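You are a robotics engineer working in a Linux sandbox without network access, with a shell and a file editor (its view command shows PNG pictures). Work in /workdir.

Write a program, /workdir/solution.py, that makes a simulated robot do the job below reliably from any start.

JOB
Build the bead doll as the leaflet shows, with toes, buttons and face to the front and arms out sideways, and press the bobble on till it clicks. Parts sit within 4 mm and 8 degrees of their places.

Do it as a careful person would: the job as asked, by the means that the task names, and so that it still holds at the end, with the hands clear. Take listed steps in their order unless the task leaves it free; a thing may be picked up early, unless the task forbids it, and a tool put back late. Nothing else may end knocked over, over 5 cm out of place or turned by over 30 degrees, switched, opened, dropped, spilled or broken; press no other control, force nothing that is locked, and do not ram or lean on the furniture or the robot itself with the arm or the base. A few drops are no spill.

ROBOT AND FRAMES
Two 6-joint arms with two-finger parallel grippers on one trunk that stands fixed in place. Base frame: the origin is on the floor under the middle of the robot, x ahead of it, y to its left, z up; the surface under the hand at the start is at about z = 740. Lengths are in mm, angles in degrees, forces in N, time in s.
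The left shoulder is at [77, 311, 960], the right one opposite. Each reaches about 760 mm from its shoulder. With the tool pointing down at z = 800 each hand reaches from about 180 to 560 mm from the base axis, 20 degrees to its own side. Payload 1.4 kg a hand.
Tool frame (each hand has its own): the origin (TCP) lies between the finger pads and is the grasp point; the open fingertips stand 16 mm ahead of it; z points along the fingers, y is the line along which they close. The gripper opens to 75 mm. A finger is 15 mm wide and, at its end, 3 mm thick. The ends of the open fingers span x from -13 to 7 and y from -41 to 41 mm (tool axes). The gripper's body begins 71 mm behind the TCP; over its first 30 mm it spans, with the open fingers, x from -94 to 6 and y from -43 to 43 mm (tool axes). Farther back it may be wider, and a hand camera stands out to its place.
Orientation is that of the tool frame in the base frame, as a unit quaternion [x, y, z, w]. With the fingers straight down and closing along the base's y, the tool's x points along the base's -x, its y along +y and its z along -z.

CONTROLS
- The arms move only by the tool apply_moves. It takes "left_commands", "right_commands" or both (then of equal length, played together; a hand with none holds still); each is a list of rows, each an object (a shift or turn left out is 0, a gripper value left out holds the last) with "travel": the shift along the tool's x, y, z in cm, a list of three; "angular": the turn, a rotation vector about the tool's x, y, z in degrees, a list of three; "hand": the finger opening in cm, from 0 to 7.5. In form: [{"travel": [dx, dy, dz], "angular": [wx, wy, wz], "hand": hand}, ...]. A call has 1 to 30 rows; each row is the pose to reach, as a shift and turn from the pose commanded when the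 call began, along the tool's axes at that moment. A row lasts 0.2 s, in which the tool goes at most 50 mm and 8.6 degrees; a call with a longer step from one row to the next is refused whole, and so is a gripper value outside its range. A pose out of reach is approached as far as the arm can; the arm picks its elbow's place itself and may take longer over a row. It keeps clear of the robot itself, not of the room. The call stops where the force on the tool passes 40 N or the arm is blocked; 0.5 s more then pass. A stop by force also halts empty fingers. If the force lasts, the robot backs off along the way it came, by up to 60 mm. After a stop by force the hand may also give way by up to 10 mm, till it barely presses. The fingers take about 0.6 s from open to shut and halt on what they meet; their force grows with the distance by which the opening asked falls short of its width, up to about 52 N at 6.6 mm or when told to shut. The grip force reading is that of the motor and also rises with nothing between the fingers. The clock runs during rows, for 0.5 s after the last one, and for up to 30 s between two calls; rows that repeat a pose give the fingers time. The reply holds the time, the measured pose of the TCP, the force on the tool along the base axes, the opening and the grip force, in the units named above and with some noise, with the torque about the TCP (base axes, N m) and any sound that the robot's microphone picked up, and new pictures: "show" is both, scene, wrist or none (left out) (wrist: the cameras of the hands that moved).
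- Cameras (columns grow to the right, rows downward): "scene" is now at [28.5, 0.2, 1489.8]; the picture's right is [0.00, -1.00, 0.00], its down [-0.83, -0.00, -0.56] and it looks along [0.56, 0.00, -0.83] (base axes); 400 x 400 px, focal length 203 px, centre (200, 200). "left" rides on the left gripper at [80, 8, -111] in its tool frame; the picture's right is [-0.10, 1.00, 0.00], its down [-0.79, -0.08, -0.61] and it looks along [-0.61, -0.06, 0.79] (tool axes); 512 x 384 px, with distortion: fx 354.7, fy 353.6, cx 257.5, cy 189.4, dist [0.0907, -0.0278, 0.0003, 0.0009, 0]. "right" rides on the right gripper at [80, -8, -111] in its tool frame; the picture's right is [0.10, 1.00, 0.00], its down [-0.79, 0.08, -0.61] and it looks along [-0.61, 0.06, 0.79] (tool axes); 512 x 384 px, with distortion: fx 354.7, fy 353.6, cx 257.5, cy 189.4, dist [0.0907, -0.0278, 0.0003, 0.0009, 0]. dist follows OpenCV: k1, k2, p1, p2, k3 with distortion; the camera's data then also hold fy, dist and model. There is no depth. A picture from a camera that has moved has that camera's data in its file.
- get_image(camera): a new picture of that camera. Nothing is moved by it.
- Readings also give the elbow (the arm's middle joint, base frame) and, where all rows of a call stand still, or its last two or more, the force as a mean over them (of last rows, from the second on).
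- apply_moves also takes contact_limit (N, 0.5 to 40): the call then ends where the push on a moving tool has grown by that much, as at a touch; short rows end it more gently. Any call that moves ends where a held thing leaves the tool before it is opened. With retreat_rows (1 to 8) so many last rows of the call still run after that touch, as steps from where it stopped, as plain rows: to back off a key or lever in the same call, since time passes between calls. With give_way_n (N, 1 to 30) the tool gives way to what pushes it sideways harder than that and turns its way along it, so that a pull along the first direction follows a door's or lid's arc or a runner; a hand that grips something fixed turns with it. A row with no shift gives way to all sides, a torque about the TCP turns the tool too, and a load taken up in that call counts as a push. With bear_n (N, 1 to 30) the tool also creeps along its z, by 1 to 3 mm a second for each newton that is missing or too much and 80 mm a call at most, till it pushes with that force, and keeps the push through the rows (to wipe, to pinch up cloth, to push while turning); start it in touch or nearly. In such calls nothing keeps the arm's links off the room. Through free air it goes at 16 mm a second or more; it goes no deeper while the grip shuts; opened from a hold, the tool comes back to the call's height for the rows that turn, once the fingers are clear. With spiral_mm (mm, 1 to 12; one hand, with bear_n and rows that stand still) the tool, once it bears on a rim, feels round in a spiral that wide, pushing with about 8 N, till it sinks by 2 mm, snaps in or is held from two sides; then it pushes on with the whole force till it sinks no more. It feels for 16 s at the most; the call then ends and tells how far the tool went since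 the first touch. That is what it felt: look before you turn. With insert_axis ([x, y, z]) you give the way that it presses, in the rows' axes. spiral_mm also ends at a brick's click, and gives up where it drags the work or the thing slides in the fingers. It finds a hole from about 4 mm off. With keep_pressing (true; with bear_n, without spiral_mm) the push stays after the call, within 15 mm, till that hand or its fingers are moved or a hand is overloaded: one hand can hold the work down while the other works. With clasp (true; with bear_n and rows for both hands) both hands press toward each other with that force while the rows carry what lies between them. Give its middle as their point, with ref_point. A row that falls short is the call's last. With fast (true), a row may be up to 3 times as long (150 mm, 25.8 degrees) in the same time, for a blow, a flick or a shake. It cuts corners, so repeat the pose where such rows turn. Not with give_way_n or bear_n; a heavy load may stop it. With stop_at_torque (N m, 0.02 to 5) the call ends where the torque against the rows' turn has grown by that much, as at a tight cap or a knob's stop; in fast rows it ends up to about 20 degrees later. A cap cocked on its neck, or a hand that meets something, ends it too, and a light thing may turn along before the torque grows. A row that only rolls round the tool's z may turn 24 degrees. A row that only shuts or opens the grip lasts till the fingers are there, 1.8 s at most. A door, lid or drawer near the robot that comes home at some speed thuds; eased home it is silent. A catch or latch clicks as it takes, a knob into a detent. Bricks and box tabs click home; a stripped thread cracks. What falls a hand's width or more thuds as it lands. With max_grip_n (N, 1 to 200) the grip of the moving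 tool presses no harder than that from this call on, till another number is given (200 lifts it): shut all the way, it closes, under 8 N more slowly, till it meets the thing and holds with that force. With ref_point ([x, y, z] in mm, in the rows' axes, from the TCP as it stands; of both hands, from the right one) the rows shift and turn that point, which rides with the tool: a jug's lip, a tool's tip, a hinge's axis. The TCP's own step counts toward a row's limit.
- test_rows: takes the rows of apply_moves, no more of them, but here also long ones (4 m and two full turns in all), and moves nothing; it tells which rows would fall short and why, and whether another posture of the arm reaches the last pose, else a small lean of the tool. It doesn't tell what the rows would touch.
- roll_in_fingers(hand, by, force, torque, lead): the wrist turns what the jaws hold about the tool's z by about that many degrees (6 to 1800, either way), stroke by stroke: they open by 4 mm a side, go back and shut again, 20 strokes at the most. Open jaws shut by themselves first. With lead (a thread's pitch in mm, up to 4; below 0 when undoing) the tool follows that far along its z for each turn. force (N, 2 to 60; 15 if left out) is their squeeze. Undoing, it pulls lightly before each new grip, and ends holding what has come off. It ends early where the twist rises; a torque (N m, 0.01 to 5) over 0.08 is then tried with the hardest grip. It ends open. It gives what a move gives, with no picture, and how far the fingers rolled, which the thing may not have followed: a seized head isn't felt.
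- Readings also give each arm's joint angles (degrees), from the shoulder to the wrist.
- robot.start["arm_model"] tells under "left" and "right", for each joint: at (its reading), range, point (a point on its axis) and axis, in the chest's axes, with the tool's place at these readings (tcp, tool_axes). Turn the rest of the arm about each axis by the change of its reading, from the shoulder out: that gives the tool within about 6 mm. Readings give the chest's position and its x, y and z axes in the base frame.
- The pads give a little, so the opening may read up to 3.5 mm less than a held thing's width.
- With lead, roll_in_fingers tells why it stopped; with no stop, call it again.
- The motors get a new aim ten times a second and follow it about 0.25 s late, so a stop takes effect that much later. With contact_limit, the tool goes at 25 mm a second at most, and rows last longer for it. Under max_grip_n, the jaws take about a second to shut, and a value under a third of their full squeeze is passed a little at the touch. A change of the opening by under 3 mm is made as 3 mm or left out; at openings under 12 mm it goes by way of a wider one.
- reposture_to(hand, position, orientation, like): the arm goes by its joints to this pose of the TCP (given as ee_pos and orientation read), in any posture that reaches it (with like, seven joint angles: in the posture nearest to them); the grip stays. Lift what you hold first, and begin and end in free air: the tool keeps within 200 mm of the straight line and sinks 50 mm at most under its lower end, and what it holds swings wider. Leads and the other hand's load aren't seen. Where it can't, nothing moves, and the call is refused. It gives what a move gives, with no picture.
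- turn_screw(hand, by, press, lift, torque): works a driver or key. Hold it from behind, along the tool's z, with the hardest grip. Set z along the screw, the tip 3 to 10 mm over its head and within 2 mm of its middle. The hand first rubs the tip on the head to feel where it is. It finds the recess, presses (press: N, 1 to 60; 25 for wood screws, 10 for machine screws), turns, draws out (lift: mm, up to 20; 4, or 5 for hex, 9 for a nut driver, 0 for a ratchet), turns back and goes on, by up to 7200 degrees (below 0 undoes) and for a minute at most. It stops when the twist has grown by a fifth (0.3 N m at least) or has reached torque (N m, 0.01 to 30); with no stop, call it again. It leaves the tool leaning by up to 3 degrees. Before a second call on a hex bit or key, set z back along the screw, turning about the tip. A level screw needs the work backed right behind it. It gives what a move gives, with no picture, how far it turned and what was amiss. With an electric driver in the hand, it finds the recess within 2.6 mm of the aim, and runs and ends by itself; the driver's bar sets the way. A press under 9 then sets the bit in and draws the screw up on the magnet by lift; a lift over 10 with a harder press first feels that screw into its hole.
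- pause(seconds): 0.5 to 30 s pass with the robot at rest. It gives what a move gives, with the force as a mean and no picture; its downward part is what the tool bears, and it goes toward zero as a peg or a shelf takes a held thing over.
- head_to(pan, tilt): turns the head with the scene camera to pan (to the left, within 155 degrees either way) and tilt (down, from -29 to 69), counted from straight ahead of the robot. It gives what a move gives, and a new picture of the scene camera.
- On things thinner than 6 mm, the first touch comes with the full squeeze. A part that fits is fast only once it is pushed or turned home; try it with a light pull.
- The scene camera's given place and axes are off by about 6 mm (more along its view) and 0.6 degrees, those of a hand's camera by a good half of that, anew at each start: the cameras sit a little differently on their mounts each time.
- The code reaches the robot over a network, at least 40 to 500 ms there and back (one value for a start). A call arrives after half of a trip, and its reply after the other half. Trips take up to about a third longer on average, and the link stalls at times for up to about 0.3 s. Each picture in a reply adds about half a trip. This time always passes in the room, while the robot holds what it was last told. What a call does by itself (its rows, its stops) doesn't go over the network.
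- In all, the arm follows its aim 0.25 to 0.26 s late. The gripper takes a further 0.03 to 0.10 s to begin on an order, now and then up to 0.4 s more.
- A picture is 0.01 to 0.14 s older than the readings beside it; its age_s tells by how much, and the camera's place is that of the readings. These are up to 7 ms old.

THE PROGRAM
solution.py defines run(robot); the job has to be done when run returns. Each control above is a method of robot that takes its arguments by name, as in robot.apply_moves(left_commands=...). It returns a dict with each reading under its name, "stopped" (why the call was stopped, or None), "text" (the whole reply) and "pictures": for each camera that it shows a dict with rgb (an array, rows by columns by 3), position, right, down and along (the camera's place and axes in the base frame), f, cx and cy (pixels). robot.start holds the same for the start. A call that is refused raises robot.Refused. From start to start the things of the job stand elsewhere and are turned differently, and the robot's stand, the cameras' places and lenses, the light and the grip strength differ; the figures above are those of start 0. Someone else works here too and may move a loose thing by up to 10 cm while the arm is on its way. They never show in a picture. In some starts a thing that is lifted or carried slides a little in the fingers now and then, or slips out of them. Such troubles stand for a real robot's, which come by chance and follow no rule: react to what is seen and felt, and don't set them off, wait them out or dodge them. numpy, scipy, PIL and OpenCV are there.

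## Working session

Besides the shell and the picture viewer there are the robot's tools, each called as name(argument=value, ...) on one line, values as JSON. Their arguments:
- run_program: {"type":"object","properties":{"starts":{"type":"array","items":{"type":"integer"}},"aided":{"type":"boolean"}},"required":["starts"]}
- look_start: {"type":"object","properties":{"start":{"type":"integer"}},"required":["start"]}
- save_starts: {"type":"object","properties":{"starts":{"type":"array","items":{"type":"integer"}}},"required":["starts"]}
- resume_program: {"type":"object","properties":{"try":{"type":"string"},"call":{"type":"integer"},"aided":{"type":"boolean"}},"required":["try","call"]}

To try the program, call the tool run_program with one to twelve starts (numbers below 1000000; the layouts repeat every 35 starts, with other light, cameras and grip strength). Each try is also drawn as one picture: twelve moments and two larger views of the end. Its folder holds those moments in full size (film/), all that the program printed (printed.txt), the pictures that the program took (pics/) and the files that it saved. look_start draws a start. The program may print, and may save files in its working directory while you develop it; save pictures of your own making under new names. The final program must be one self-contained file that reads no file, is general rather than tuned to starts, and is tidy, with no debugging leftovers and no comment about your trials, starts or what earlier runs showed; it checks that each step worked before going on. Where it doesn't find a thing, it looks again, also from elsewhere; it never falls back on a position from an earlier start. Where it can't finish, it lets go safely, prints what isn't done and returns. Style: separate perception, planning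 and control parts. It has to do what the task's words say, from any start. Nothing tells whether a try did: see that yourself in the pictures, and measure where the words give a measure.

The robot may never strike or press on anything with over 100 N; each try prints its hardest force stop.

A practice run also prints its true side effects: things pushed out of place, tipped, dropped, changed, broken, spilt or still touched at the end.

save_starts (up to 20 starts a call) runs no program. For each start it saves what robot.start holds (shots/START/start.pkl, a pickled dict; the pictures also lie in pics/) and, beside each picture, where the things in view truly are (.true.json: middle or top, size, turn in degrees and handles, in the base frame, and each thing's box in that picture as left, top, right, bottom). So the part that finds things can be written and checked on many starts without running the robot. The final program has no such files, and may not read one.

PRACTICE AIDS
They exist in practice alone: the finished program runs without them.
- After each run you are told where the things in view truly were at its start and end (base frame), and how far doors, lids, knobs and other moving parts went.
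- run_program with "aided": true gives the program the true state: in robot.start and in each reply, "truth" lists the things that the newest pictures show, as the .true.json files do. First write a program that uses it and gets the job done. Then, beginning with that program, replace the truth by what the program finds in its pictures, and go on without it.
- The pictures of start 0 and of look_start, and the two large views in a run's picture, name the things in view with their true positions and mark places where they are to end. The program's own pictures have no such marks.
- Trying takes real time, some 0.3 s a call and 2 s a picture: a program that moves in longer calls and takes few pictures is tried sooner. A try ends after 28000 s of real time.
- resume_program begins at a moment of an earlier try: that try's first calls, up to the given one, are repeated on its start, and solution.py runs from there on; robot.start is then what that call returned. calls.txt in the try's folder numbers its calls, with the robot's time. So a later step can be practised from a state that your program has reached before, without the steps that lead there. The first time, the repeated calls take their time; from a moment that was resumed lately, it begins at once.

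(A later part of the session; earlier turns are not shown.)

```bash
cd /workdir; cat src/planning.py
```

```text
from world import *
from scipy.spatial import cKDTree
from scipy.spatial.distance import cdist
import heapq
# ---- begin
# ======================================================================================
# Planning, part 1: free space and ways through it. The robot is a set of balls (x, y, z, radius).
# ======================================================================================
def balls(points, radius):
    points = np.reshape(points, (-1, 3))
    return np.c_[points, np.full(len(points), radius)]


def thinned(points, spacing):
    return points[np.unique(np.round(points / spacing), axis=0, return_index=True)[1]]


@lru_cache(None)
def finger_balls():
    tip, root = finger_shape(0)[2:]
    return np.vstack([balls(thinned(tip.skin(2.5), 1.8), 0.8), balls(thinned(root.skin(4.5), 4.5), 1.6)])


def hand_balls(side, opening, fine=True):
    camera, half = np.array(CAMERA_BOX[side]), opening / 2
    body = [balls([(-44, 0, z) for z in range(-110, -200, -22)], 36), balls(camera, 22),
            balls(np.linspace((-10, 0, -122), camera, 5), 16)]
    if not fine:
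        return np.vstack([*body, *[balls([(x, sign * (half + y), z) for sign in (-1, 1)], radius) for x, y, z, radius in
                                   ((-5, 2, 2, 17), (-18, 8, -28, 30), (-15, 12, -68, 32), (-70, 12, -70, 34))]])
    finger = finger_balls() + [0, half, 0, 0]
    palm = [(x, y, -77) for x in np.linspace(-88, 0, 9) for y in np.linspace(-half - 19, half + 19, 9)]
    return np.vstack([finger, finger * [1, -1, 1, 1], balls(palm, 13), *body])


def link_balls(arm, q):
    """Balls along the arm, from the foot of its shoulder to the wrist."""
    _, points, axes = arm.chain.forward(q + arm.bend(q))
    foot, shoulder, elbow, knuckle = np.moveaxis(points[..., :4, :], -2, 0)
    wrist, swing = apply(arm.chain.pose(q + arm.bend(q)), np.array([[-44, 0, -166.3]]))[..., 0, :], axes[..., 4, :]
    centres = [foot - 50 * Z, foot, *np.linspace(shoulder, elbow, 7), *np.linspace(elbow, knuckle, 7)[1:],
               (knuckle + wrist) / 2 + 45 * swing, wrist + 60 * swing, wrist]
    return apply(arm.base(), np.stack(centres, -2)), np.array([62] * 3 + [46] * 6 + [42] * 6 + [38] * 3)


class Space:
    """What one arm has to keep clear of: the parts, the furniture, and the robot itself."""

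    AROUND = turn(Z, np.arange(0.0, 360.0, 10.0))[:, :2, 0]
    # The links of one arm keep this much farther from the other arm than their balls tell.
    BERTH = np.r_[np.full(15, 24.0), 12, 12, 12]

    def __init__(self, world, side, without=(), other_posture=None):
        self.side, self.arm = side, world.arms[side]
        standing = [body for body in world.bodies if body.holder != side and body not in without]
        self.tree = cKDTree(np.vstack([np.zeros(3), *[apply(world.pose_of(body), skin_points(body.kind))
                                                      for body in standing]]))
        corners = [world.pose_of(body)[:2, 3] for body in world.bodies] + [(60, 300), (60, -300), (420, 0)]
        self.extent = (np.array(corners) @ self.AROUND.T).max(0)
        other = world.arms[opposite(side)]
        q = other.q if other_posture is None else other_posture
        hand, (links, radii) = hand_balls(opposite(side), other.opening, False), link_balls(other, q)
        self.other = np.vstack([apply(other.tool(q), hand[:, :3]), links]), np.r_[hand[:, 3], radii + self.BERTH]

    def room_gaps(self, points, radii):
        """Clearance to what is not modelled: the leaflet leans back behind the parts, and the robot's stand is near."""
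        x, y, z = np.moveaxis(points, -1, 0)
        outside = (points[..., :2] @ self.AROUND.T - self.extent).max(-1)
        leaflet = np.maximum(0.84 * (75 + 0.65 * (z - TABLE) - outside), z - 1040)
        plate = np.hypot(np.maximum(x - 159, 0), np.maximum(np.abs(z - 826) - 30, 0))
        under = np.hypot(np.maximum(x - 115, 0), np.maximum(z - 826, 0))
        stand = np.minimum(np.minimum(plate, under), np.maximum(x - 50, np.abs(y) - 130)) - radii
        return np.minimum(leaflet - radii, np.maximum(stand - 10, stand / 5)).min(-1)

    def limbs(self, q, opening):
        """For each posture: the centres of the balls of the hand and then of the arm, and their radii."""
        hand, (links, radii) = hand_balls(self.side, opening, False), link_balls(self.arm, q)
        return apply(self.arm.tool(q), hand[:, :3]), hand[:, 3], links, radii

    def apart(self, q, opening):
        """For each posture: the clearance to the other arm."""
        hand, hand_radii, links, radii = self.limbs(q, opening)
        radii = np.r_[hand_radii, (radii + self.BERTH)[8:]]
        return self.between(np.concatenate([hand, links[:, 8:]], 1), radii, *self.other)

    def gaps(self, q, opening, load=None, reach=16.0):
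        """For each posture: the clearance of the arm and its load to the parts, up to reach, and to the table."""
        fine, (hand, hand_radii, links, link_radii) = hand_balls(self.side, opening), self.limbs(q, opening)
        if load is not None:
            fine = np.vstack([fine, balls(apply(load.place, thinned(skin_points(load.kind), 4.0)), 1.5)])
        body, radii = np.concatenate([hand, links[:, 8:]], 1), np.r_[hand_radii, link_radii[8:]]
        gaps = np.minimum(self.room_gaps(body, radii), self.apart(q, opening) - 12)
        own = np.linalg.norm(hand[:, :, None] - links[:, None, :8], axis=-1) - hand_radii[:, None] - link_radii[:8]
        gaps = np.minimum(np.minimum(gaps, own.min((1, 2)) - 4), reach)
        points, small = apply(self.arm.tool(q), fine[:, :3]), fine[:, 3] < 5
        for group, sizes in ((points[:, small], fine[small, 3]), (points[:, ~small], fine[~small, 3] + 4),
                             (links[:, 8:], link_radii[8:] + 5)):
            live = gaps > 0
            distance = self.tree.query(group[live], distance_upper_bound=reach + sizes.max())[0]
            gaps[live] = np.minimum(gaps[live], (distance - sizes).min(1, initial=reach))
        low = np.hstack([points[..., 2] - (fine[:, 3] + 6) * ~small, links[..., 2] - link_radii]).min(1)
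        return gaps, low - TABLE

    @staticmethod
    def between(points, radii, others, other_radii):
        distance = cdist(points.reshape(-1, 3), others).reshape(len(points), -1, len(others))
        return (distance - radii[:, None] - other_radii).min((1, 2))


class Route:
    """The search for a way from one posture to another through free air. The clearance has to grow with the
    distance from both ends, once that is more than narrow. Away from the ends the way keeps to a height."""

    def __init__(self, space, ends, opening, load, narrow, height):
        self.space, self.arm, self.ends, self.opening, self.load = space, space.arm, np.array(ends), opening, load
        self.narrow, self.height, self.chance = narrow, height, np.random.default_rng(0)
        self.end_gaps, self.tools = self.gaps(self.ends), self.arm.tool(self.ends)

    @staticmethod
    def length(a, b):
        return np.linalg.norm((a - b) * [7, 8, 6, 4, 3, 1.5], axis=-1)

    def gaps(self, q):
        return np.minimum(*self.space.gaps(q, self.opening, self.load, 25.0))

    def high(self, q):
        at, tips = self.arm.tool(q)[:, :3, 3], self.tools[:, :3, 3]
        ramps = tips[:, 2] - 12 + 0.7 * np.maximum(cdist(at[:, :2], tips[:, :2]) - 25, 0)
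        return at[:, 2] > np.minimum(ramps.min(1), TABLE + self.height)

    def needed(self, q):
        beyond = np.maximum(self.length(q[:, None], self.ends) - self.narrow, 0)
        return np.minimum(20, (self.end_gaps - 2 + 0.05 * beyond).min(1))

    def free(self, a, b):
        way = np.linspace(b, a, int(self.length(a, b) / 14) + 2)
        return self.high(way).all() and all((self.gaps(way[k::4]) >= self.needed(way[k::4])).all()
                                            for k in range(min(4, len(way))))

    def over(self):
        """A way by one or two postures above the ends, or None."""
        backs = unit(np.cross(Z, self.tools[:, :3, 1]))
        nodes, room = self.arm.posture(np.vstack([shifted(self.tools, Z * up + backs * back) for back in (0, 60)
                                                  for up in (0, 45, 90, 135, 180) if up or back]))
        nodes, known = np.vstack([self.ends, nodes[(room > 2) & self.high(nodes) & (self.gaps(nodes) > 20)]]), {}
        lengths = self.length(nodes[:, None], nodes)
        totals = lengths[0, 2:, None] + 0.8 * lengths[2:, 2:] + lengths[1, 2:]
        for a, b in np.array(np.unravel_index(totals.ravel().argsort(), totals.shape)).T + 2:
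            edges = [(0, a), (1, b), (a, b)][:2 + (a != b)]
            if all(known.get(edge, True) for edge in edges):
                for edge in edges:
                    known[edge] = edge in known or self.free(*nodes[list(edge)])
                    if not known[edge]:
                        break
                else:
                    return [nodes[a], nodes[b], self.ends[1]][int(a == b):]

    def grown(self, rounds):
        """A way by two random trees that grow towards each other, or None."""
        def nearest(tree, q):
            return tree[self.length(np.array([branch[-1] for branch in tree]), q).argmin()]

        trees = [[[end]] for end in self.ends]
        for count in range(rounds):
            own, other = trees[count % 2], trees[1 - count % 2]
            aside = self.chance.uniform(0.3, 1.8) * self.chance.normal([0, -12, -12, 0, 0, 0], [12, 12, 14, 20, 20, 20])
            target = own[0][0] + self.chance.uniform(-0.2, 1.0) * (other[0][0] - own[0][0]) + aside
            target = np.clip(target, self.arm.chain.low + 10, self.arm.chain.high - 6)
            branch = nearest(own, target)
            share = min(1, self.chance.uniform(40, 260) / self.length(target, branch[-1]))
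            step = branch[-1] + share * (target - branch[-1])
            if self.free(branch[-1], step):
                own.append([*branch, step])
                meeting = nearest(other, step)
                if self.free(step, meeting[-1]):
                    return self.shortened((own[-1] + meeting[::-1])[::1 - count % 2 * 2])

    def shortened(self, way):
        if len(way) < 3:
            return way[1:]
        skip = next((k for k in range(len(way) - 1, 1, -1) if self.free(way[0], way[k])), 1)
        return [way[skip], *self.shortened(way[skip:])]

    def solve(self, rounds):
        return [self.ends[1]] if self.free(*self.ends) else self.over() or self.grown(rounds)


def viewpoints(world, side, other_posture, targets, across=None, facing=None, near=190.0):
    """Postures from which a hand's camera sees some points well, each with a cost. The line of sight is to be
    at right angles to across, or opposite to facing, if these are given."""
    arm, space, middle = world.arms[side], Space(world, side, (), other_posture), targets.mean(0)
    grid = np.meshgrid(np.arange(0, 360, 15.0), [-30, -15, 0, 15, 30, 45, 60], [22.0, 33.0], [-18.0, 0.0, 18.0],
                       near + np.array([0, 35, 70, 110, 160]))
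    heading, pitch, ahead, aside, distance = (values.ravel() for values in grid)
    axes = tool_axes(heading, pitch)
    sight = (axes @ turn(Y, -ahead) @ turn(X, aside))[:, :, 2]
    cameras = middle - distance[:, None] * sight
    q, room = arm.posture(pose(cameras - axes @ arm.mount()[:3, 3], axes))
    cost = (distance / 100 + np.abs(aside) / 60 + ((sight[:, 2] + 0.5) / 0.35) ** 2 + np.clip(12 - room, 0, 12) / 12
            + np.linalg.norm(q - arm.q, axis=1) / 400)
    if across is not None:
        cost += 3 * (unit(sight[:, :2]) @ unit(across[:2])) ** 2
    if facing is not None:
        cost += 3 * (1 + unit(sight[:, :2]) @ unit(facing[:2]))
    usable = np.flatnonzero((room > 4) & ((ahead < 30) | (aside == 0)))
    usable = usable[np.argsort(cost[usable])][:400]
    other = world.arms[opposite(side)]
    screens = [(other.tool(other_posture), finger_shape(round(other.opening)) + palm_shape(round(other.opening)))]
    screens += [(pose(), [STAND])]
    screens += [(body.place, bulk(body.kind)) for body in world.bodies
                if not body.holder and 45 < np.linalg.norm(body.place[:3, 3] - middle) < 130]
    found = []
    for batch in np.array_split(usable, len(usable) // 40 + 1):
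        for k in batch[np.minimum(*space.gaps(q[batch], OPEN)) > 14] if len(batch) else ():
            offsets = targets - cameras[k]
            hit = cast([(shifted(place, -cameras[k]), solids) for place, solids in screens], unit(offsets))[0]
            hidden = np.mean(hit < np.linalg.norm(offsets, axis=1) - 3)
            found.append((cost[k] + 5 * hidden + max(0, 60 - space.apart(q[k][None], OPEN)[0]) / 15, k))
        if len(found) > 25:
            break
    return [(cost, side, q[k]) for cost, k in sorted(found)[:4]]


# ======================================================================================
# Planning, part 2: grips, and the fewest moves that bring a part to where it belongs
# ======================================================================================
PAD = np.array([0.0, 0.0, 10.5])
AZIMUTHS = np.arange(0.0, 360.0, 10.0)

# A way to grip: the point between the pads, the width there, the height under which the fingertips may not go,
# how far the fingers may close off the part's x (or y), a lean of the axis that is gripped round, how far the
# fingers stay back, and a cost.
Hold = namedtuple("Hold", "centre width floor off_x off_y lean back cost", defaults=(0, 180, -1, 0, 0, 0))
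HOLDS = {
    "shoe": [Hold((0, 0, 8), 20.4, 0, 20), Hold((0, -9.7, 6), 39.8, 0, -1, 0, cost=6.0),
             Hold((0, 0, 8), 21.0, 0, 40, cost=8.0)],
    "stocking": [Hold((0, 0, 24), 18), Hold((0, 0, 11), 18, cost=3.0), Hold((0, 0, 33), 18, cost=3.0),
                 Hold((0, 0, 31.5), 18, back=3.5, cost=9.0)],
    "skirt": [Hold((0, 0, 100), 5.8), Hold((0, 0, 125), 5.8, cost=0.4), Hold((0, 0, 6), 58, cost=16.0)],
    "flounce": [Hold((0, 0, 4), 49.7)],
    "sash": [Hold((0, 0, 4), 28.4)],
    "bodice": [Hold((0, 0, 25), 30.8, 0, -1, 50), Hold((0, 0, 16.5), 62, 0, 0, back=1, cost=16.0),
               Hold((0, 0, 17.6), 35.2, -99, 0, lean=90, back=-2, cost=10.0)],
    "arm": [Hold((0, 0, 7.4), 19.2, -9, -1, 40), Hold((0, 0, 7.4), 14.8, -99, 0, lean=90, back=1, cost=1.5),
            Hold((0, 0, 7.4), 17.2, -99, 30, lean=90, back=1, cost=6.0),
            Hold((3, 0, 7.4), 25.5, 0, 40, cost=9.0),
            Hold((18, 0, -15.6), 8.4, -99, lean=-9.3, back=2, cost=1.5),
            Hold((18.9, 0, -21), 8.4, -99, lean=-9.3, back=2, cost=1.5),
            Hold((18.2, 0, -17), 8.4, -99, 20, lean=-9.3, back=4.5, cost=5.0)],
    "ruff": [Hold((0, 0, 4), 41)],
    "head": [Hold((0, 0, 15.8), 38)],
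    "wig": [Hold((0, 0, 13), 45.8, 0, 20), Hold((0, 0, 22), 43.0, 16, cost=14.0)],
    "hat": [Hold((0, 0, 10), 29.6, 3), Hold((0, 0, 1), 54, -9, cost=6.0)],
    "bobble": [Hold((0, 0, 8.5), 19.4)],
}


class Grips:
    """Poses of the tool in a part's frame, by column (a hold and a pitch) and azimuth."""
< truncated lines 260-269 >
...rn(Y, hold.lean) @ tool_axes(AZIMUTHS, pitch)) @ pose(-PAD - hold.back * Z)
                tips = apply(tool[0], np.array([(x, 0, FINGER[0][0]) for x in FINGER[0][1:3]]))[:, 2]
                tool = shifted(tool, Z * max(0, hold.floor + 1.8 - tips.min()) * (-45 < pitch < 75))
                tool = shifted(tool, Z * min(0, top - 1.8 - tips.max()) * (not -135 < pitch < 135))
                gaps = (tree.query(apply(tool, hand[:, :3]), distance_upper_bound=45)[0] - hand[:, 3]).min(1)
                tools.append(tool)
                self.widths.append(hold.width)
                costs.append(np.where(allowed & (gaps > 1.0), hold.cost + 2 / np.maximum(gaps, 0.1) - 0.5, np.inf))
        self.tools, self.costs = np.array(tools), np.array(costs)


@lru_cache(None)
def grips(kind, all_round):
    pitches = np.arange(-180.0, 180.0, 10.0) if all_round else np.arange(-30.0, 71.0, 10.0)
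    return Grips(kind, np.r_[pitches, 45, 55, 57.5])


class Stop:
    """A pose in which a part can be let go. It is reached straight down from rise, and may drop the last bit.
    A peg is given as the part that it belongs to and the height of its tip."""

    def __init__(self, place, rise=35.0, cost=0.0, drop=0.0, peg=None):
        self.place, self.rise, self.cost, self.drop, self.peg = place, rise, cost, drop, peg

    def shares_peg(self, other):
        return bool(self.peg and other.peg and self.peg[0] is other.peg[0]
                    and np.linalg.norm(self.place[:2, 3] - other.place[:2, 3]) < 13)


Grasp = namedtuple("Grasp", "cost side grip width")
# A move ends at a stop, or in the air where the other hand takes the part with its own grasp.
Move = namedtuple("Move", "cost grasp place stop drop taker", defaults=(None, 0.0, None))


class Journey:
    """The search for the cheapest sequence of moves of a part, by either hand, by way of stops."""

    LEG = 6.0

    def __init__(self, world, body, start, goals, parking):
        self.world, self.body, self.round = world, body, not KINDS[body.kind].period
        self.spaces = [Space(world, side, [body], parking[opposite(side)]) for side in SIDES]
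        table = grips(body.kind, body.fallen or body.kind == "arm")
        self.tools, self.widths, self.grip_costs = table.tools, np.array(table.widths), table.costs
        if body.holder:
            self.tools = np.vstack([self.tools, (upright((0, 0, 0), AZIMUTHS) @ inverse(body.place))[None]])
            self.widths = np.r_[self.widths, body.width]
            self.grip_costs = np.vstack([self.grip_costs, np.where((AZIMUTHS == 0) | self.round, 0, np.inf)])
        # An arm that is held askew by its limb binds on a peg.
        self.skews = (self.tools[..., 0, 1] / 0.55) ** 4 * (self.widths[:, None] < 9) * (body.kind == "arm")
        self.start, self.goals = start, goals
        self.stops, self.costs, self.drops, self.checked = [], {}, {}, {}
        self.add([start] * bool(start) + goals)

    def add(self, stops):
        """Cost of each grip of each hand at these stops, as far as reach and earlier trouble go."""
        for stop in stops:
            tools = stop.place @ self.tools
            costs = np.full((2, *self.grip_costs.shape), np.inf)
            likely = np.isfinite(self.grip_costs) & (tools[..., 2, 2] < 0.05) & (np.abs(tools[..., 2, 1]) < 0.45)
            tools = tools[likely]
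            pitch = np.degrees(np.arctan2(-tools[:, 2, 0], -tools[:, 2, 2]))
            # A part may turn out to sit askew in the fingers, and the arm should have room to make up for that.
            yaws = (-6, 6) if stop in self.goals and self.body.kind == "arm" else ()
            ways = [shifted(tools, Z * height) for height in (0, stop.rise + 8)]
            ways += [stop.place @ upright(Z * stop.rise / 2, yaw) @ self.tools[likely] for yaw in yaws]
            for k, space in enumerate(self.spaces):
                if self.world.held_by(space.side) not in (None, self.body):
                    continue
                rooms = space.arm.posture(np.array(ways))[1]
                room = rooms[:2].min(0)
                cost = (self.grip_costs[likely] + ((pitch - 25) / 55) ** 2) / 2 + 8 / np.maximum(rooms.min(0), 1)
                cost += self.skews[likely] * (4.0 if stop is self.start else 2.0) * bool(stop.peg)
                for side, tool in self.body.troubles:
                    alike = np.abs((tools - tool)[:, :3] * [1, 1, 1, 0.008]).max((1, 2)) < 0.4
                    cost += 3.0 * alike * (side == space.side)
                costs[k][likely] = np.where(room > (2.5 if self.body.holder else 4), cost, np.inf)
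            self.stops.append(stop)
            self.costs[stop], self.drops[stop] = costs, np.zeros(costs.shape)
            self.checked[stop] = ~np.isfinite(costs)

    def check(self, stop, side, column):
        """Add the cost of tight room, for all azimuths of one column."""
        space, picked = self.spaces[side], (side, column, ~self.checked[stop][side, column])
        tools = (stop.place @ self.tools[column])[picked[2]]
        short = [2.0, 4.0] * bool(self.body.holder)
        heights = np.r_[0, short, np.arange(12, stop.drop + 1, 12.0), max(stop.drop + min(stop.rise, 20), 4)]
        q = space.arm.posture(np.vstack([shifted(tools, Z * height) for height in heights]))[0]
        gaps, table = np.reshape(space.gaps(q, self.widths[column] + 4, reach=10.0), (2, len(heights), -1))
        gaps = np.minimum.accumulate(np.where(table > 0.6, gaps, -1)[::-1])[::-1][:-1]
        falls = (heights * np.where(heights < 5, 1.2, 0.04))[:-1, None]
        extra = np.where(gaps > (-0.5 if self.body.holder else 0.7), 4 / np.maximum(gaps, 0.25) + falls, np.inf)
        self.costs[stop][picked] += extra.min(0)
        self.drops[stop][picked] = heights[extra.argmin(0)]
        self.checked[stop][side, column] = True

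    def exact(self, stop):
        for side, column in np.argwhere(~self.checked[stop].all(-1)):
            self.check(stop, side, column)
        return self.costs[stop]

    def cheapest(self):
        """The best way by the costs known so far, as (stop, index of the grip) for each taking and leaving."""
        full = np.array([self.costs[stop] for stop in self.stops])
        costs = (full.min(-1, keepdims=True) if self.round else full).reshape(len(self.stops), -1)
        own = np.array([stop.cost for stop in self.stops])
        remaining, onward = np.where([stop in self.goals for stop in self.stops], own, np.inf), {}
        for _ in range(5 if len(self.stops) > len(self.goals) + 1 - bool(self.body.holder) else 0):
            arriving = costs + remaining[:, None]
            leaving = costs + arriving.min(0) + self.LEG + own[:, None]
            for k in np.flatnonzero(leaving.min(1) < remaining - 1e-6):
                if self.stops[k] not in (self.start, *self.goals):
                    remaining[k], onward[k] = leaving[k].min(), leaving[k].argmin()
        arriving = costs + remaining[:, None]
        shape = (*full.shape[1:3], 1 if self.round else len(AZIMUTHS))
        if self.start:
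            grip = (costs[0] + arriving.min(0)).argmin()
            total, visits = costs[0, grip] + arriving[:, grip].min(), [(0, grip)]
        else:
            grip = np.ravel_multi_index((SIDES.index(self.body.holder), shape[1] - 1, 0), shape)
            total, visits = arriving[:, grip].min(), []
        while np.isfinite(total):
            k = arriving[:, grip].argmin()
            visits.append((k, grip))
            if k not in onward:
                break
            grip = onward[k]
            visits.append((k, grip))
        indices = [(self.stops[k], *np.unravel_index(grip, shape)) for k, grip in visits]
        return total, [(stop, (side, column, self.costs[stop][side, column].argmin() if self.round else azimuth))
                       for stop, side, column, azimuth in indices]

    def solve(self):
        """The first move of the best way, or None."""
        while True:
            total, visits = self.cheapest()
            if not np.isfinite(total):
                return None
            unchecked = [(stop, index) for stop, index in visits if not self.checked[stop][index]]
            for stop, index in unchecked:
                if not self.checked[stop][index]:
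                    self.check(stop, *index[:2])
            if not unchecked:
                break
        (_, taken), (stop, left) = visits[0], visits[bool(self.start)]
        grip = self.tools[taken[1:]] if self.start else inverse(self.body.place)
        place = stop.place @ self.tools[left[1:]] @ inverse(grip)
        return Move(total, Grasp(0.0, SIDES[left[0]], grip, self.widths[left[1]]), place, stop, self.drops[stop][left])


@lru_cache(None)
def swept_hand(width):
    """A hand that opens from a width to let a part go: a tree of its fingers' points, and its larger balls."""
    finger = thinned(finger_balls()[finger_balls()[:, 2] > -40, :3], 3.0)
    points = [(finger + Y * (width + slack) / 2) * [1, sign, 1] for sign in (-1, 1) for slack in (0, Relay.SLACK)]
    large = np.vstack([hand_balls(side, width + Relay.SLACK, False) for side in SIDES])
    return cKDTree(np.vstack(points)), large[large[:, 2] < -50]


class Relay:
    """The search for a way to pass a part from hand to hand, as often as needed, between taking and leaving it."""

    SLACK, STAND_OFF, PASS = 16.0, 72.0, 5.5

    def __init__(self, journey):
        self.journey, self.world, self.body = journey, journey.world, journey.body
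        self.chance = np.random.default_rng(len(self.body.troubles))

    def some(self, costs, count):
        """So many cheap grasps for each hand, with some variety."""
        grasps = []
        for side, table in zip(SIDES, costs):
            order = (table + self.chance.uniform(0, 2.5, table.shape)).argsort(None)[:count]
            grasps += [Grasp(table[k], side, self.journey.tools[k], self.journey.widths[k[0]])
                       for k in zip(*np.unravel_index(order, table.shape)) if np.isfinite(table[k])]
        return grasps

    def crowding(self, a, b):
        """The cost of the tight room between two hands that hold the part at once."""
        relative = inverse(a.grip) @ b.grip
        (tree, large), (other_tree, other_large) = swept_hand(a.width), swept_hand(b.width)
        if Space.between(apply(relative, other_large[:, :3])[None], other_large[:, 3], large[:, :3], large[:, 3]) < 15:
            return np.inf
        hand, other = (hand_balls(grasp.side, grasp.width + self.SLACK, False) for grasp in (a, b))
        back = pose(-self.STAND_OFF * Z)
        for apart in (relative @ back, inverse(back) @ relative):
            if Space.between(apply(apart, other[:, :3])[None], other[:, 3], hand[:, :3], hand[:, 3]) < 21:
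                return np.inf
        gap = min(tree.query(apply(relative, other_tree.data), distance_upper_bound=14)[0].min(), 14) - 1
        return 14 / gap + relative[2, 2] / 2 - 0.5 if gap > 3 else np.inf

    def meeting(self, a, b):
        """A pose of the part in which both hands get at it with room to spare, or None."""
        places = pose(self.chance.uniform((280, -140, 880), (480, 220, 1100), (6000, 3)),
                      Rotation.from_quat(self.chance.normal(size=(6000, 4))).as_matrix())
        places = places[np.linalg.norm(places[:, :2, 3] - self.world.of_kind("plinth")[0].place[:2, 3], axis=1) > 100]
        q, room = zip(*[self.world.arms[grasp.side].posture(places @ grasp.grip @ pose(-back * Z))
                        for grasp in (a, b) for back in (0, self.STAND_OFF)])
        room = np.min(room, 0)
        for k in np.argsort(places[:, 2, 3] / 25 - np.minimum(room, 22))[:25]:
            ways = [Space(self.world, grasp.side, [self.body], other[k]).gaps(own[k][None], grasp.width + self.SLACK)
                    for grasp, own, other in ((a, q[1], q[2]), (b, q[3], q[0])) if room[k] > 8]
            if ways and np.min(ways) > 7:
                return places[k]

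    def grasps(self):
        """Grasps to take the part with, to pass it on with, and to leave it with."""
        journey, body = self.journey, self.body
        known = slice(None, -1 if body.holder else None)
        if body.holder:
            takes = [Grasp(0.0, body.holder, inverse(body.place), body.width)]
        else:
            takes = self.some(journey.exact(journey.start), 30)
        ends = np.min([journey.exact(goal)[:, known] for goal in journey.goals], 0)
        leaves = self.some(ends.min(-1, keepdims=True) + 0 * AZIMUTHS if journey.round else ends, 60)
        middles = []
        for width in np.unique(journey.widths[known]):
            costs = np.where(journey.widths[known, None] == width, journey.grip_costs[known] / 2, np.inf)
            middles += self.some([costs] * 2, 45)
        return takes, middles, leaves

    def cheapest(self, nodes, takes, leaves, links):
        """The cheapest chain of grasps by their numbers, and its cost. Links are costed only when it matters."""
        sides, axes = np.array([node.side for node in nodes]), np.array([node.grip[:3, 2] for node in nodes])
        ahead = np.full(len(nodes), self.PASS + min(nodes[k].cost for k in leaves))
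        ahead[leaves], settled = 0, set()
        queue = sorted((nodes[k].cost + ahead[k], True, (k,)) for k in takes)
        while queue:
            total, costed, chain = heapq.heappop(queue)
            last, link = chain[-1], chain[-2:]
            if last in settled or not np.isfinite(total):
                continue
            if not costed:
                if link not in links:
                    links[link] = self.crowding(*(nodes[k] for k in link))
                heapq.heappush(queue, (total + links[link], True, chain))
            elif last in leaves:
                return total, chain
            else:
                settled.add(last)
                for k in np.flatnonzero((sides != sides[last]) & (axes @ axes[last] < 0.15)):
                    if k not in takes:
                        onward = total - ahead[last] + self.PASS + nodes[k].cost + ahead[k]
                        heapq.heappush(queue, (onward, False, (*chain, k)))
        return np.inf, ()

    def solve(self):
        """The first move of the cheapest chain of grasps in which the hands can meet, or None."""
        takes, middles, leaves = self.grasps()
        nodes, links, places = [*takes, *middles, *leaves], {}, {}
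        for _ in range(50 if takes and leaves else 0):
            total, chain = self.cheapest(nodes, range(len(takes)), range(len(nodes) - len(leaves), len(nodes)), links)
            if not chain:
                return None
            for link in zip(chain, chain[1:]):
                if link not in places:
                    places[link] = self.meeting(*(nodes[k] for k in link))
                if places[link] is None:
                    links[link] = np.inf
                    break
            else:
                return Move(total, nodes[chain[0]], places[chain[:2]], taker=nodes[chain[1]])
```

```bash
cd /workdir; cat src/job.py
```

```text
from hands import *
# ---- begin
# ======================================================================================
# The job
# ======================================================================================
class Builder:
    GRIP_FORCE, FULL_GRIP, PRESS_FORCE = 30.0, 200.0, 27.0
    MOST_MOVES, MOST_TROUBLES, MOST_SEARCHES = 180, 12, 3
    INSPECTED = ("bodice", "arm", "head", "wig", "bobble")

    def __init__(self, robot):
        self.hands = Hands(robot)
        self.scene, self.world, self.arms = self.hands.scene, self.hands.world, self.hands.arms
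        self.doll = self.attempt = None
        self.exits, self.searches = {}, 0

    def note(self, *words):
        pass

    # ---------------------------------------------------------------- looking
    def survey(self):
        sightings = self.hands.first_survey()
        self.scene.calibrate(sightings)
        self.scene.take_stock(sightings)
        if self.scene.wanted():
            self.scene.take_stock(sightings, self.scene.wanted())
        self.hands.sync()
        if self.scene.wanted():
            self.search([], everywhere=True)
        if not self.world.of_kind("plinth"):
            raise Trouble("the plinth was not found")
        self.doll = Doll(self.world)

    def search(self, spots, everywhere):
        """Look for the missing parts round some spots, and then, if asked, all over the table."""
        self.note("search", None, self.scene.wanted(), spots)
        grid = [np.array([x, y, TABLE + 20]) for x in (270, 430, 590) for y in (-200, -40, 120, 280, 420)] * everywhere
        grid.sort(key=lambda spot: np.linalg.norm(spot - (spots or [(430, 100, TABLE)])[0]))
        visits = [(spot, near) for spot in spots for near in (220.0, 300.0)] + [(spot, 260.0) for spot in grid]
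        sightings = []
        for spot, near in visits:
            for _ in range(2):
                across = spot - sightings[-1].camera[:3, 3] if sightings else None
                sighting = self.hands.view(spot[None], near=near, across=across)
                sightings = sightings[-5:] + [sighting] * bool(sighting)
            wanted = self.scene.wanted()
            haunts = {kind: self.doll.haunts(kind) for kind in wanted} if self.doll else {}
            for body in self.scene.take_stock(sightings, wanted, haunts):
                self.note("found", body)
                if self.doll:
                    self.doll.adopt(body)
            self.hands.sync()
            if not self.scene.wanted():
                return

    def find(self, body, everywhere=True):
        """Look for a part that is not where it was."""
        body.misses, body.mounted, before = max(body.misses, 1), False, body.place
        self.search([apply(before, middle_of(body.kind)[None])[0]], everywhere)
        if body is not self.doll.plinth:
            self.doll.adopt(body)
        elif body.misses or np.linalg.norm(body.place[:2, 3] - before[:2, 3]) < 1e-3:
            body.mounted = True
        else:
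            self.doll.follow_plinth(before)

    def examine(self, body):
        """Look at a part from new sides until it is sure where it stands and which way it faces."""
        body.examined, around = True, turn(Z, np.arange(0.0, 360.0, 30.0))[:, :, 0]
        if body.kind == "bobble" and body.moved:
            self.find_hole(body)
        for views in range(4):
            if body.misses > 1 or (body.faced and body.confirmed and (views or not body.fallen)):
                return
            middle = apply(body.place, middle_of(body.kind)[None])
            offsets = np.reshape(body.seen_from, (-1, 3)) - middle
            known = (np.exp(3 * unit(offsets) @ around.T) / np.linalg.norm(offsets, axis=1)[:, None] ** 2).sum(0)
            self.hands.view(middle, facing=around[known.argmin()])

    def find_hole(self, body):
        """A bobble that has been moved may lie any way up. Look all round it for its hole."""
        centre, votes = pose(middle_of(body.kind)), np.zeros(len(ROLLS))
        self.world.loosen([body], spread_of(1.0, 1.5, 0, 0))
        for facing in (X, Y, -X, -Y, None):
            facing = -ROLLS[votes.argmax(), :, 2] if facing is None else facing
            sighting = self.hands.view((body.place @ centre)[None, :3, 3], facing=facing, near=160.0)
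            votes += sighting.hole_votes(body) if sighting and body in sighting.fits else 0
        self.note("hole", body, votes.max())
        if votes.max() > 3:
            self.world.reframe(body, centre @ pose(axes=body.place[:3, :3].T @ ROLLS[votes.argmax()]) @ inverse(centre))
            self.world.loosen([body], spread_of(0, 0, 5, 5), body.place @ centre)
            body.fallen = True

    def inspect(self, bodies):
        """Look at some of the doll's parts from its front, or at an arm from its side. Return those not seen."""
        unseen, facing = set(bodies), self.doll.front
        if [body.kind for body in bodies] == ["arm"]:
            facing = facing + 2 * bodies[0].place[:3, 0]
        for body in bodies:
            body.examined = True
            self.world.loosen([body], spread_of(0, 0, 0, 4.0 if body.kind == "head" else 2.5), body.place)
        for angle in (0, 50, -50) if bodies else ():
            targets = np.array([apply(body.place, middle_of(body.kind)[None])[0] for body in unseen])
            sighting = self.hands.view(targets, facing=turn(Z, angle) @ facing, near=150.0 + np.ptp(targets[:, 2]))
            unseen = {body for body in unseen if not (sighting and body in sighting.fits and body.faced)}
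            if not unseen:
                break
        self.note("checked", list(bodies), unseen)
        return unseen

    def review(self):
        """Look the whole doll over."""
        for kinds in (("shoe", "bodice"), ("head", "wig", "hat", "bobble")):
            self.inspect([part for part in self.doll.parts if part.kind in kinds])
        for arm in self.world.of_kind("arm"):
            self.inspect([arm])

    def check_load(self, body, slip=1.0):
        """See where a carried part now sits in the fingers."""
        self.feel_load(body)
        self.doll.carried(body, slip)
        sighting = self.hands.look(body.holder)
        for wider in (1.0, 2.5):
            if body not in sighting.fits and body.misses:
                pads = self.hands.tool(body.holder) @ pose(PAD)
                self.world.loosen([body], spread_of(2.5, 2.5, 6, 6) * wider ** 2, pads)
                self.scene.take_in([sighting])
        return sighting

    def feel_load(self, body):
        if self.arms[body.holder].opening < max(1.2, 0.4 * body.width - 2):
            self.doll.dropped(body)
            raise Trouble(f"the {body.kind} has slipped out of the fingers")

    # ---------------------------------------------------------------- taking a part
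    def fetch(self, body, grasp):
        """Close a hand on a part, where it stands or where the other hand holds it."""
        hands, side, arm = self.hands, grasp.side, self.arms[grasp.side]

        def target(distance=0.0):
            hands.sync()
            return shifted(self.world.pose_of(body) @ grasp.grip, out * distance)

        def recheck(last_chance=False):
            seen.append(body in hands.look(side).fits)
            if last_chance and not (any(seen) or body.mounted or body.holder or body.misses):
                hands.view(apply(body.place, middle_of(body.kind)[None]), opposite(side))
                hands.park(opposite(side))
            step = step_between(planned, target())
            if (body.misses and not body.holder) or np.linalg.norm(step[:3]) > 12 or np.linalg.norm(step[3:]) > 14:
                raise Trouble(f"the {body.kind} is not as it was")

        planned, seen = self.world.pose_of(body) @ grasp.grip, []
        self.attempt, body.misses = (body, side, planned), 0
        if body.holder:
            out, clear = -planned[:3, 2], Relay.STAND_OFF - HOVER
            arm.set_fingers(min(OPEN, grasp.width + Relay.SLACK))
            hands.go_to(side, target(Relay.STAND_OFF))
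        else:
            hands.park(opposite(side))
            out, clear = hands.way_out(side, body, planned, grasp.width)
            if hands.draw_near(side, target(clear + HOVER)):
                recheck()
            arm.set_fingers(hands.widest(side, [target(), target(clear / 2)], grasp.width, [body]))
            hands.go_to(side, target(clear + HOVER))
        self.exits[side] = target(clear + HOVER)
        for distance in (min(clear + 4, 24) if body.holder else clear + 4, 0):
            recheck(last_chance=not distance)
            hands.glide(side, target(distance), PAD, across=1.5)
        hands.settle(side, target(), PAD, 1.0, 1.0, 1.5)
        recheck()
        if any(seen) or body.holder or body.mounted:
            hands.settle(side, target(), PAD, 0.8, 0.8, 1.2)
        else:  # The camera cannot see the part: rather touch the table than ride up on the part.
            hands.settle(side, shifted(target(), -2.0 * (1 + body.empty_grips % 3) * Z), PAD, 0.8, 1.2, 1.2, tries=5)
        self.note("before closing", body)
        opening = arm.opening
        arm.set_fingers(0, self.GRIP_FORCE)
        hands.sync()
        if not -4.5 < arm.opening - grasp.width < 2.5:
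            arm.set_fingers(opening)
            self.world.loosen([body], spread_of(3, 0.5, 2, 8))
            body.examined, body.seen_from, body.empty_grips = False, [], body.empty_grips + 1
            raise Trouble(f"the fingers did not close round the {body.kind}")
        del self.exits[side]
        body.lay = body.lay if body.holder else body.place[:3, :3]
        self.doll.grasped(body, side, apply(grasp.grip, PAD[None])[0], grasp.width)
        self.check_load(body, 0.3)
        self.note("closed", body)

    def lift(self, body):
        """Take a held part up off the table or off its peg, and out from under the robot's stand."""
        hands, side, stop = self.hands, body.holder, self.doll.departure(body)
        body.aloft, above = not stop.peg, shifted(hands.tool(side), Z * stop.rise)
        overhang = STAND.corners[:, 0].max() + 8 - apply(stop.place, skin_points(body.kind))[:, 0].min()
        if stop.peg and stop.peg[0].kind == "rest":
            self.ease_off(body, stop.peg[0])
        elif not stop.peg and overhang > 0:
            for ahead in (0, overhang):
                hands.glide(side, shifted(above, X * ahead + Z * (9 - stop.rise)), body.place[:3, 3], across=3.0)
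            above = shifted(above, X * overhang)
        hands.glide(side, above, body.place[:3, 3], across=1.0 if stop.peg else 3.0)
        body.aloft = True
        self.check_load(body)
        self.note("lifted", body)

    def ease_off(self, body, rest):
        """Raise an arm a little on its post. If it binds there and takes the light rest along, put both back."""
        hands, side, tool = self.hands, body.holder, self.hands.tool(body.holder)
        relative = inverse(rest.place) @ self.world.pose_of(body)
        hands.glide(side, shifted(tool, 8 * Z), body.place[:3, 3], stride=5.0)
        self.world.loosen([rest], spread_of(1.5, 2.0, 3.0, 2.0))
        hands.look(side)
        raised = (rest.place @ relative)[2, 3] - TABLE - relative[2, 3]
        self.note("eased", rest, raised)
        self.doll.landed(rest, pose(TABLE * Z))
        if raised > 3.5 or rest.misses:
            hands.glide(side, tool, body.place[:3, 3], stride=5.0)
            self.world.loosen([rest], spread_of(2.0, 0, 0, 3.0))
            self.release(body, rest, upright(relative[:3, 3], yaw_of(relative)))
            raise Trouble("the arm binds on its post")

    def hand_over(self, body, move):
        hands, giver = self.hands, body.holder
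        self.attempt = body, giver, move.place @ move.grasp.grip
        hands.park(opposite(giver))
        hands.go_to(giver, move.place @ inverse(body.place))
        self.check_load(body)
        self.fetch(body, move.taker)
        self.exits[giver] = hands.tool(giver) @ pose(-Z * Relay.STAND_OFF)
        self.arms[giver].set_fingers(min(OPEN, move.grasp.width + Relay.SLACK))
        self.back_out(giver)
        hands.park(giver)
        self.check_load(body)
        self.note("handed over", body)

    # ---------------------------------------------------------------- leaving a part
    def deliver(self, body, move):
        """Bring a held part to a stop, and let it go there."""
        hands, side = self.hands, body.holder
        support, tip = move.stop.peg or (None, 0.0)
        relative = inverse(support.place) @ move.place if support else move.place
        mouth = MOUTHS.get(body.kind, 0.0)

        def tool_at(height):
            seat = support.place @ relative @ pose(Z * height) if support else shifted(relative, Z * height)
            return seat @ inverse(body.place)

        def hole():
            return apply(body.place, mouth * Z[None])[0]

        self.attempt, self.arms[side].heard = (body, side, tool_at(0)), ""
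        if body.aloft:
            hands.park(opposite(side))
            hands.go_to(side, tool_at(move.stop.rise))
            self.check_load(body)
            self.note("hover", body)
            if support:
                self.thread(body, support, tip - mouth, tool_at, hole)
        body.aloft = False
        try:
            hands.glide(side, tool_at(move.drop + 2.5), hole())
            self.check_load(body, 0.5)
            gap, leeway = (1.8, 1.6) if support else (1.0, 1.0)
            hands.settle(side, tool_at(move.drop + gap), hole(), 1.0, leeway, 1.2)
        except Trouble:
            self.note("held up", body)
            if not body.holder or not (support and self.doll.departure(body).shares_peg(move.stop)):
                raise
        self.note("lowered", body)
        if body.kind == "bobble" and support:
            self.press(body)
        self.release(body, support, relative)

    def thread(self, body, support, tip, tool_at, hole):
        """Put a part's hole over the tip of a peg, with the free hand's camera watching from the side."""
        hands, side = self.hands, body.holder

        def watch():
            sightings = [self.check_load(body, 0.4)] + [hands.look(opposite(side)) for _ in range(bool(watched))]
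            return any(part in sighting.fits for sighting in sightings for part in self.doll.parts)

        hands.glide(side, tool_at(tip + 8), hole(), stride=15.0, across=1.5)
        point = apply(tool_at(tip), hole()[None])[0]
        sight = point - self.world.arms[side].camera()[:3, 3]
        watched = hands.view(point + np.outer([-12, 0, 12], Z), opposite(side), across=sight)
        if self.doll.plinth.misses > 1 and not (watched and support in watched.fits):
            raise Trouble("the plinth is not where it was")
        body.aloft = False
        for attempt in range(6):
            hands.settle(side, tool_at(tip + 3.5), hole(), 1.0, 1.5, 1.2)
            if not watch():
                self.doll.plinth.misses += 2
                raise Trouble("the plinth is not where it was")
            hands.settle(side, tool_at(tip + 2), hole(), 0.7, 1.5, 1.0)
            self.note("aligned", body)
            threaded = tool_at(max(tip - 9, 2.5))
            try:
                hands.glide(side, threaded, hole(), stride=4.0)
            except Trouble:
                self.feel_load(body)
                self.note("wiggle", body)
                self.arms[side].wiggle(hands.posture(side, threaded), 1.5 + 0.3 * attempt)
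            if watched:
                self.doll.carried(body, 0.5)
                hands.look(opposite(side))
            else:
                self.check_load(body, 0.5)
            offset = (inverse(tool_at(tip) @ body.place) @ self.world.pose_of(body))[:3, 3]
            self.note("entered", body, offset)
            if offset[2] < -4.5 and np.hypot(*offset[:2]) < 4:
                return hands.park(opposite(side))
            self.doll.rocked()
            hands.glide(side, shifted(hands.tool(side), Z * (4 - offset[2])), hole(), across=2.0)
        raise Trouble(f"the {body.kind} does not go onto its peg")

    def press(self, body):
        """Push the bobble home."""
        arm = self.arms[body.holder]
        if "snap" not in arm.heard:
            arm.set_fingers(0, self.FULL_GRIP)
            arm.press(body.place[:3, 3], self.PRESS_FORCE, "snap")
            self.hands.sync()
        self.doll.clicked = "snap" in arm.heard
        self.note("pressed", body, arm.heard)

    def release(self, body, support, relative):
        hands, side, arm = self.hands, body.holder, self.arms[body.holder]
        tool = hands.tool(side)
        out, clear = hands.way_out(side, body, tool, body.width)
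        self.exits[side] = shifted(tool, out * (clear + HOVER))
        opening = hands.widest(side, [tool, shifted(tool, out * clear / 2)], body.width)
        self.doll.released(body, support, relative)
        arm.set_fingers(opening, self.GRIP_FORCE)
        self.back_out(side)
        arm.set_fingers(hands.widest(side, [hands.tool(side)], arm.opening, most=25.0))
        seen = body in hands.look(side).fits
        self.note("released", body)
        if not support:
            body.misses, body.examined, body.seen_from = body.misses + (not seen), False, body.seen_from[-2:]
        elif (not seen or body.kind in self.INSPECTED) and self.inspect([body]) and body.misses:
            self.find(body)

    def leave_on_peg(self, body, seat):
        """Let go of a part that cannot be brought to its seat in this grip. Lifting it might take others along."""
        support, yaw = seat.peg[0], yaw_of(inverse(seat.place) @ self.world.pose_of(body))
        self.release(body, support, inverse(support.place) @ seat.place @ upright((0, 0, 0), yaw))
        raise Trouble(f"the {body.kind} cannot be set right in this grip")

    def back_out(self, side):
        """Draw an empty hand away from the parts, along the way that it came or that was chosen for it."""
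        hands, goal = self.hands, self.exits.pop(side)
        tool = hands.tool(side)
        way = goal[:3, 3] - tool[:3, 3]
        length = np.linalg.norm(way)
        if length > HOVER:
            hands.glide(side, shifted(tool, way * (length - HOVER + 3) / length), PAD, across=1.5)
        hands.glide(side, shifted(tool, way), PAD, stride=25.0, across=3.0)

    # ---------------------------------------------------------------- the steps
    def set_aside(self, body):
        """Put a part down at a free place on the table."""
        for _ in range(2 - bool(body.holder)):
            if body.holder and not body.aloft:
                self.lift(body)
            move = self.doll.plan_aside(body, self.hands.parking)
            self.note("plan", body, move)
            if move is None:
                raise Trouble(f"there is no way to put the {body.kind} aside")
            if body.holder:
                self.deliver(body, move)
            else:
                self.fetch(body, move.grasp)

    def advance(self, bodies):
        """Make the next move with one of the parts of a step."""
        body = bodies[0]
        if body.mounted and not body.examined:
            return self.inspect([body])
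        if body.loose:
            if body.lost:
                return self.find(body)
            if not body.examined:
                return self.examine(body)
            if self.doll.burden(body):
                return self.set_aside(self.doll.burden(body))
            if body.kind == "arm" and body.seat is None and len(bodies) == 2 and not bodies[1].lost:
                return self.doll.allot(bodies, self.hands.parking)
        body.corrections += body.mounted
        move = self.doll.plan(body, self.hands.parking)
        self.note("plan", body, move)
        resting, seats = body.holder and not body.aloft, self.doll.own_seats(body)
        if resting and not seats:
            self.lift(body)
        elif move and not body.holder:
            self.fetch(body, move.grasp)
        elif move:
            (self.hand_over if move.taker else self.deliver)(body, move)
        elif resting:
            self.leave_on_peg(body, seats[0])
        elif body.mounted:
            obstacle = self.doll.stray(body.kind) or self.doll.cover(body)
            if obstacle:
                body.corrections -= 0.5
                self.set_aside(obstacle)
        else:
            self.attempt, body.examined = (body, None, np.eye(4)), False
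            obstacle = body if body.holder else self.doll.neighbour(body)
            if obstacle:
                self.set_aside(obstacle)
            raise Trouble(f"no way was found to move the {body.kind}")

    def recover(self):
        """After trouble: get the empty hands clear, and note what was lost."""
        self.hands.sync()
        for side in list(self.exits):
            self.back_out(side)
        for body in filter(None, map(self.world.held_by, SIDES)):
            self.feel_load(body)

    def tend_strays(self, kind, bodies):
        """Deal with what is in the way of the next step: a wrong part in a hand, or things that have been moved.
        A wrong part may wait in one hand while the other sets right what is on the doll already."""
        held = [body for body in self.world.bodies if body.holder]
        stray = self.doll.stray(kind)
        if stray and bodies and (bodies[0].mounted or (bodies[0].holder and not bodies[0].aloft)):
            if not stray.aloft:
                self.lift(stray)
            self.hands.park(stray.holder)
        elif stray:
            self.set_aside(stray)
        elif self.doll.plinth.misses > 1 and (not held or held[0].aloft):
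            self.find(self.doll.plinth)
            self.doll.plinth.misses = 0
        elif not held:
            for body in self.world.bodies:
                if body.misses > 1 and (body.mounted or body.kind != kind) and not body.sought:
                    body.sought = True
                    if body.loose or (self.inspect([body]) and body.misses > 2):
                        self.find(body, everywhere=False)

    def build(self):
        """Work until every part sits in its place, or until trying again is of no use."""
        last_kind = ""
        for _ in range(self.MOST_MOVES):
            try:
                self.recover()
                self.tend_strays(*self.doll.next_kind())
                kind, bodies = self.doll.next_kind()
                self.note("next", None, kind)
                fresh, last_kind = kind != last_kind, kind
                if fresh and kind in ("bobble", None):
                    self.review()
                elif kind is None:
                    return
                elif bodies and not bodies[0].lost:
                    self.advance(bodies)
                elif self.searches == self.MOST_SEARCHES:
                    return print(f"The {kind} cannot be found.")
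                else:
                    self.find(bodies[0]) if bodies else self.search([], everywhere=True)
                    self.searches = (self.searches + 1) * (kind in self.scene.wanted())
            except Trouble as trouble:
                self.note("trouble", None, trouble)
                if self.attempt:
                    body, *grasp = self.attempt
                    body.troubles.append(grasp)
                    if len(body.troubles) > self.MOST_TROUBLES:
                        return print(f"Giving up: {trouble}.")

    def finish(self):
        """Put down what is still held, and take both hands out of the way."""
        for side in SIDES:
            for action in (self.recover, lambda: self.world.held_by(side) and self.set_aside(self.world.held_by(side)),
                           lambda: self.hands.park(side)):
                try:
                    action()
                except Trouble as trouble:
                    print(f"While tidying up: {trouble}.")


def run(robot):
    builder = Builder(robot)
    try:
        builder.survey()
        builder.build()
    except Trouble as trouble:
        print(f"Stopped: {trouble}.")
    builder.finish()
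    undone = builder.doll.undone() if builder.doll else list(STEP_OF)
    print(f"Not done: {', '.join(undone)}." if undone else "The doll is built and the bobble has clicked.")
```

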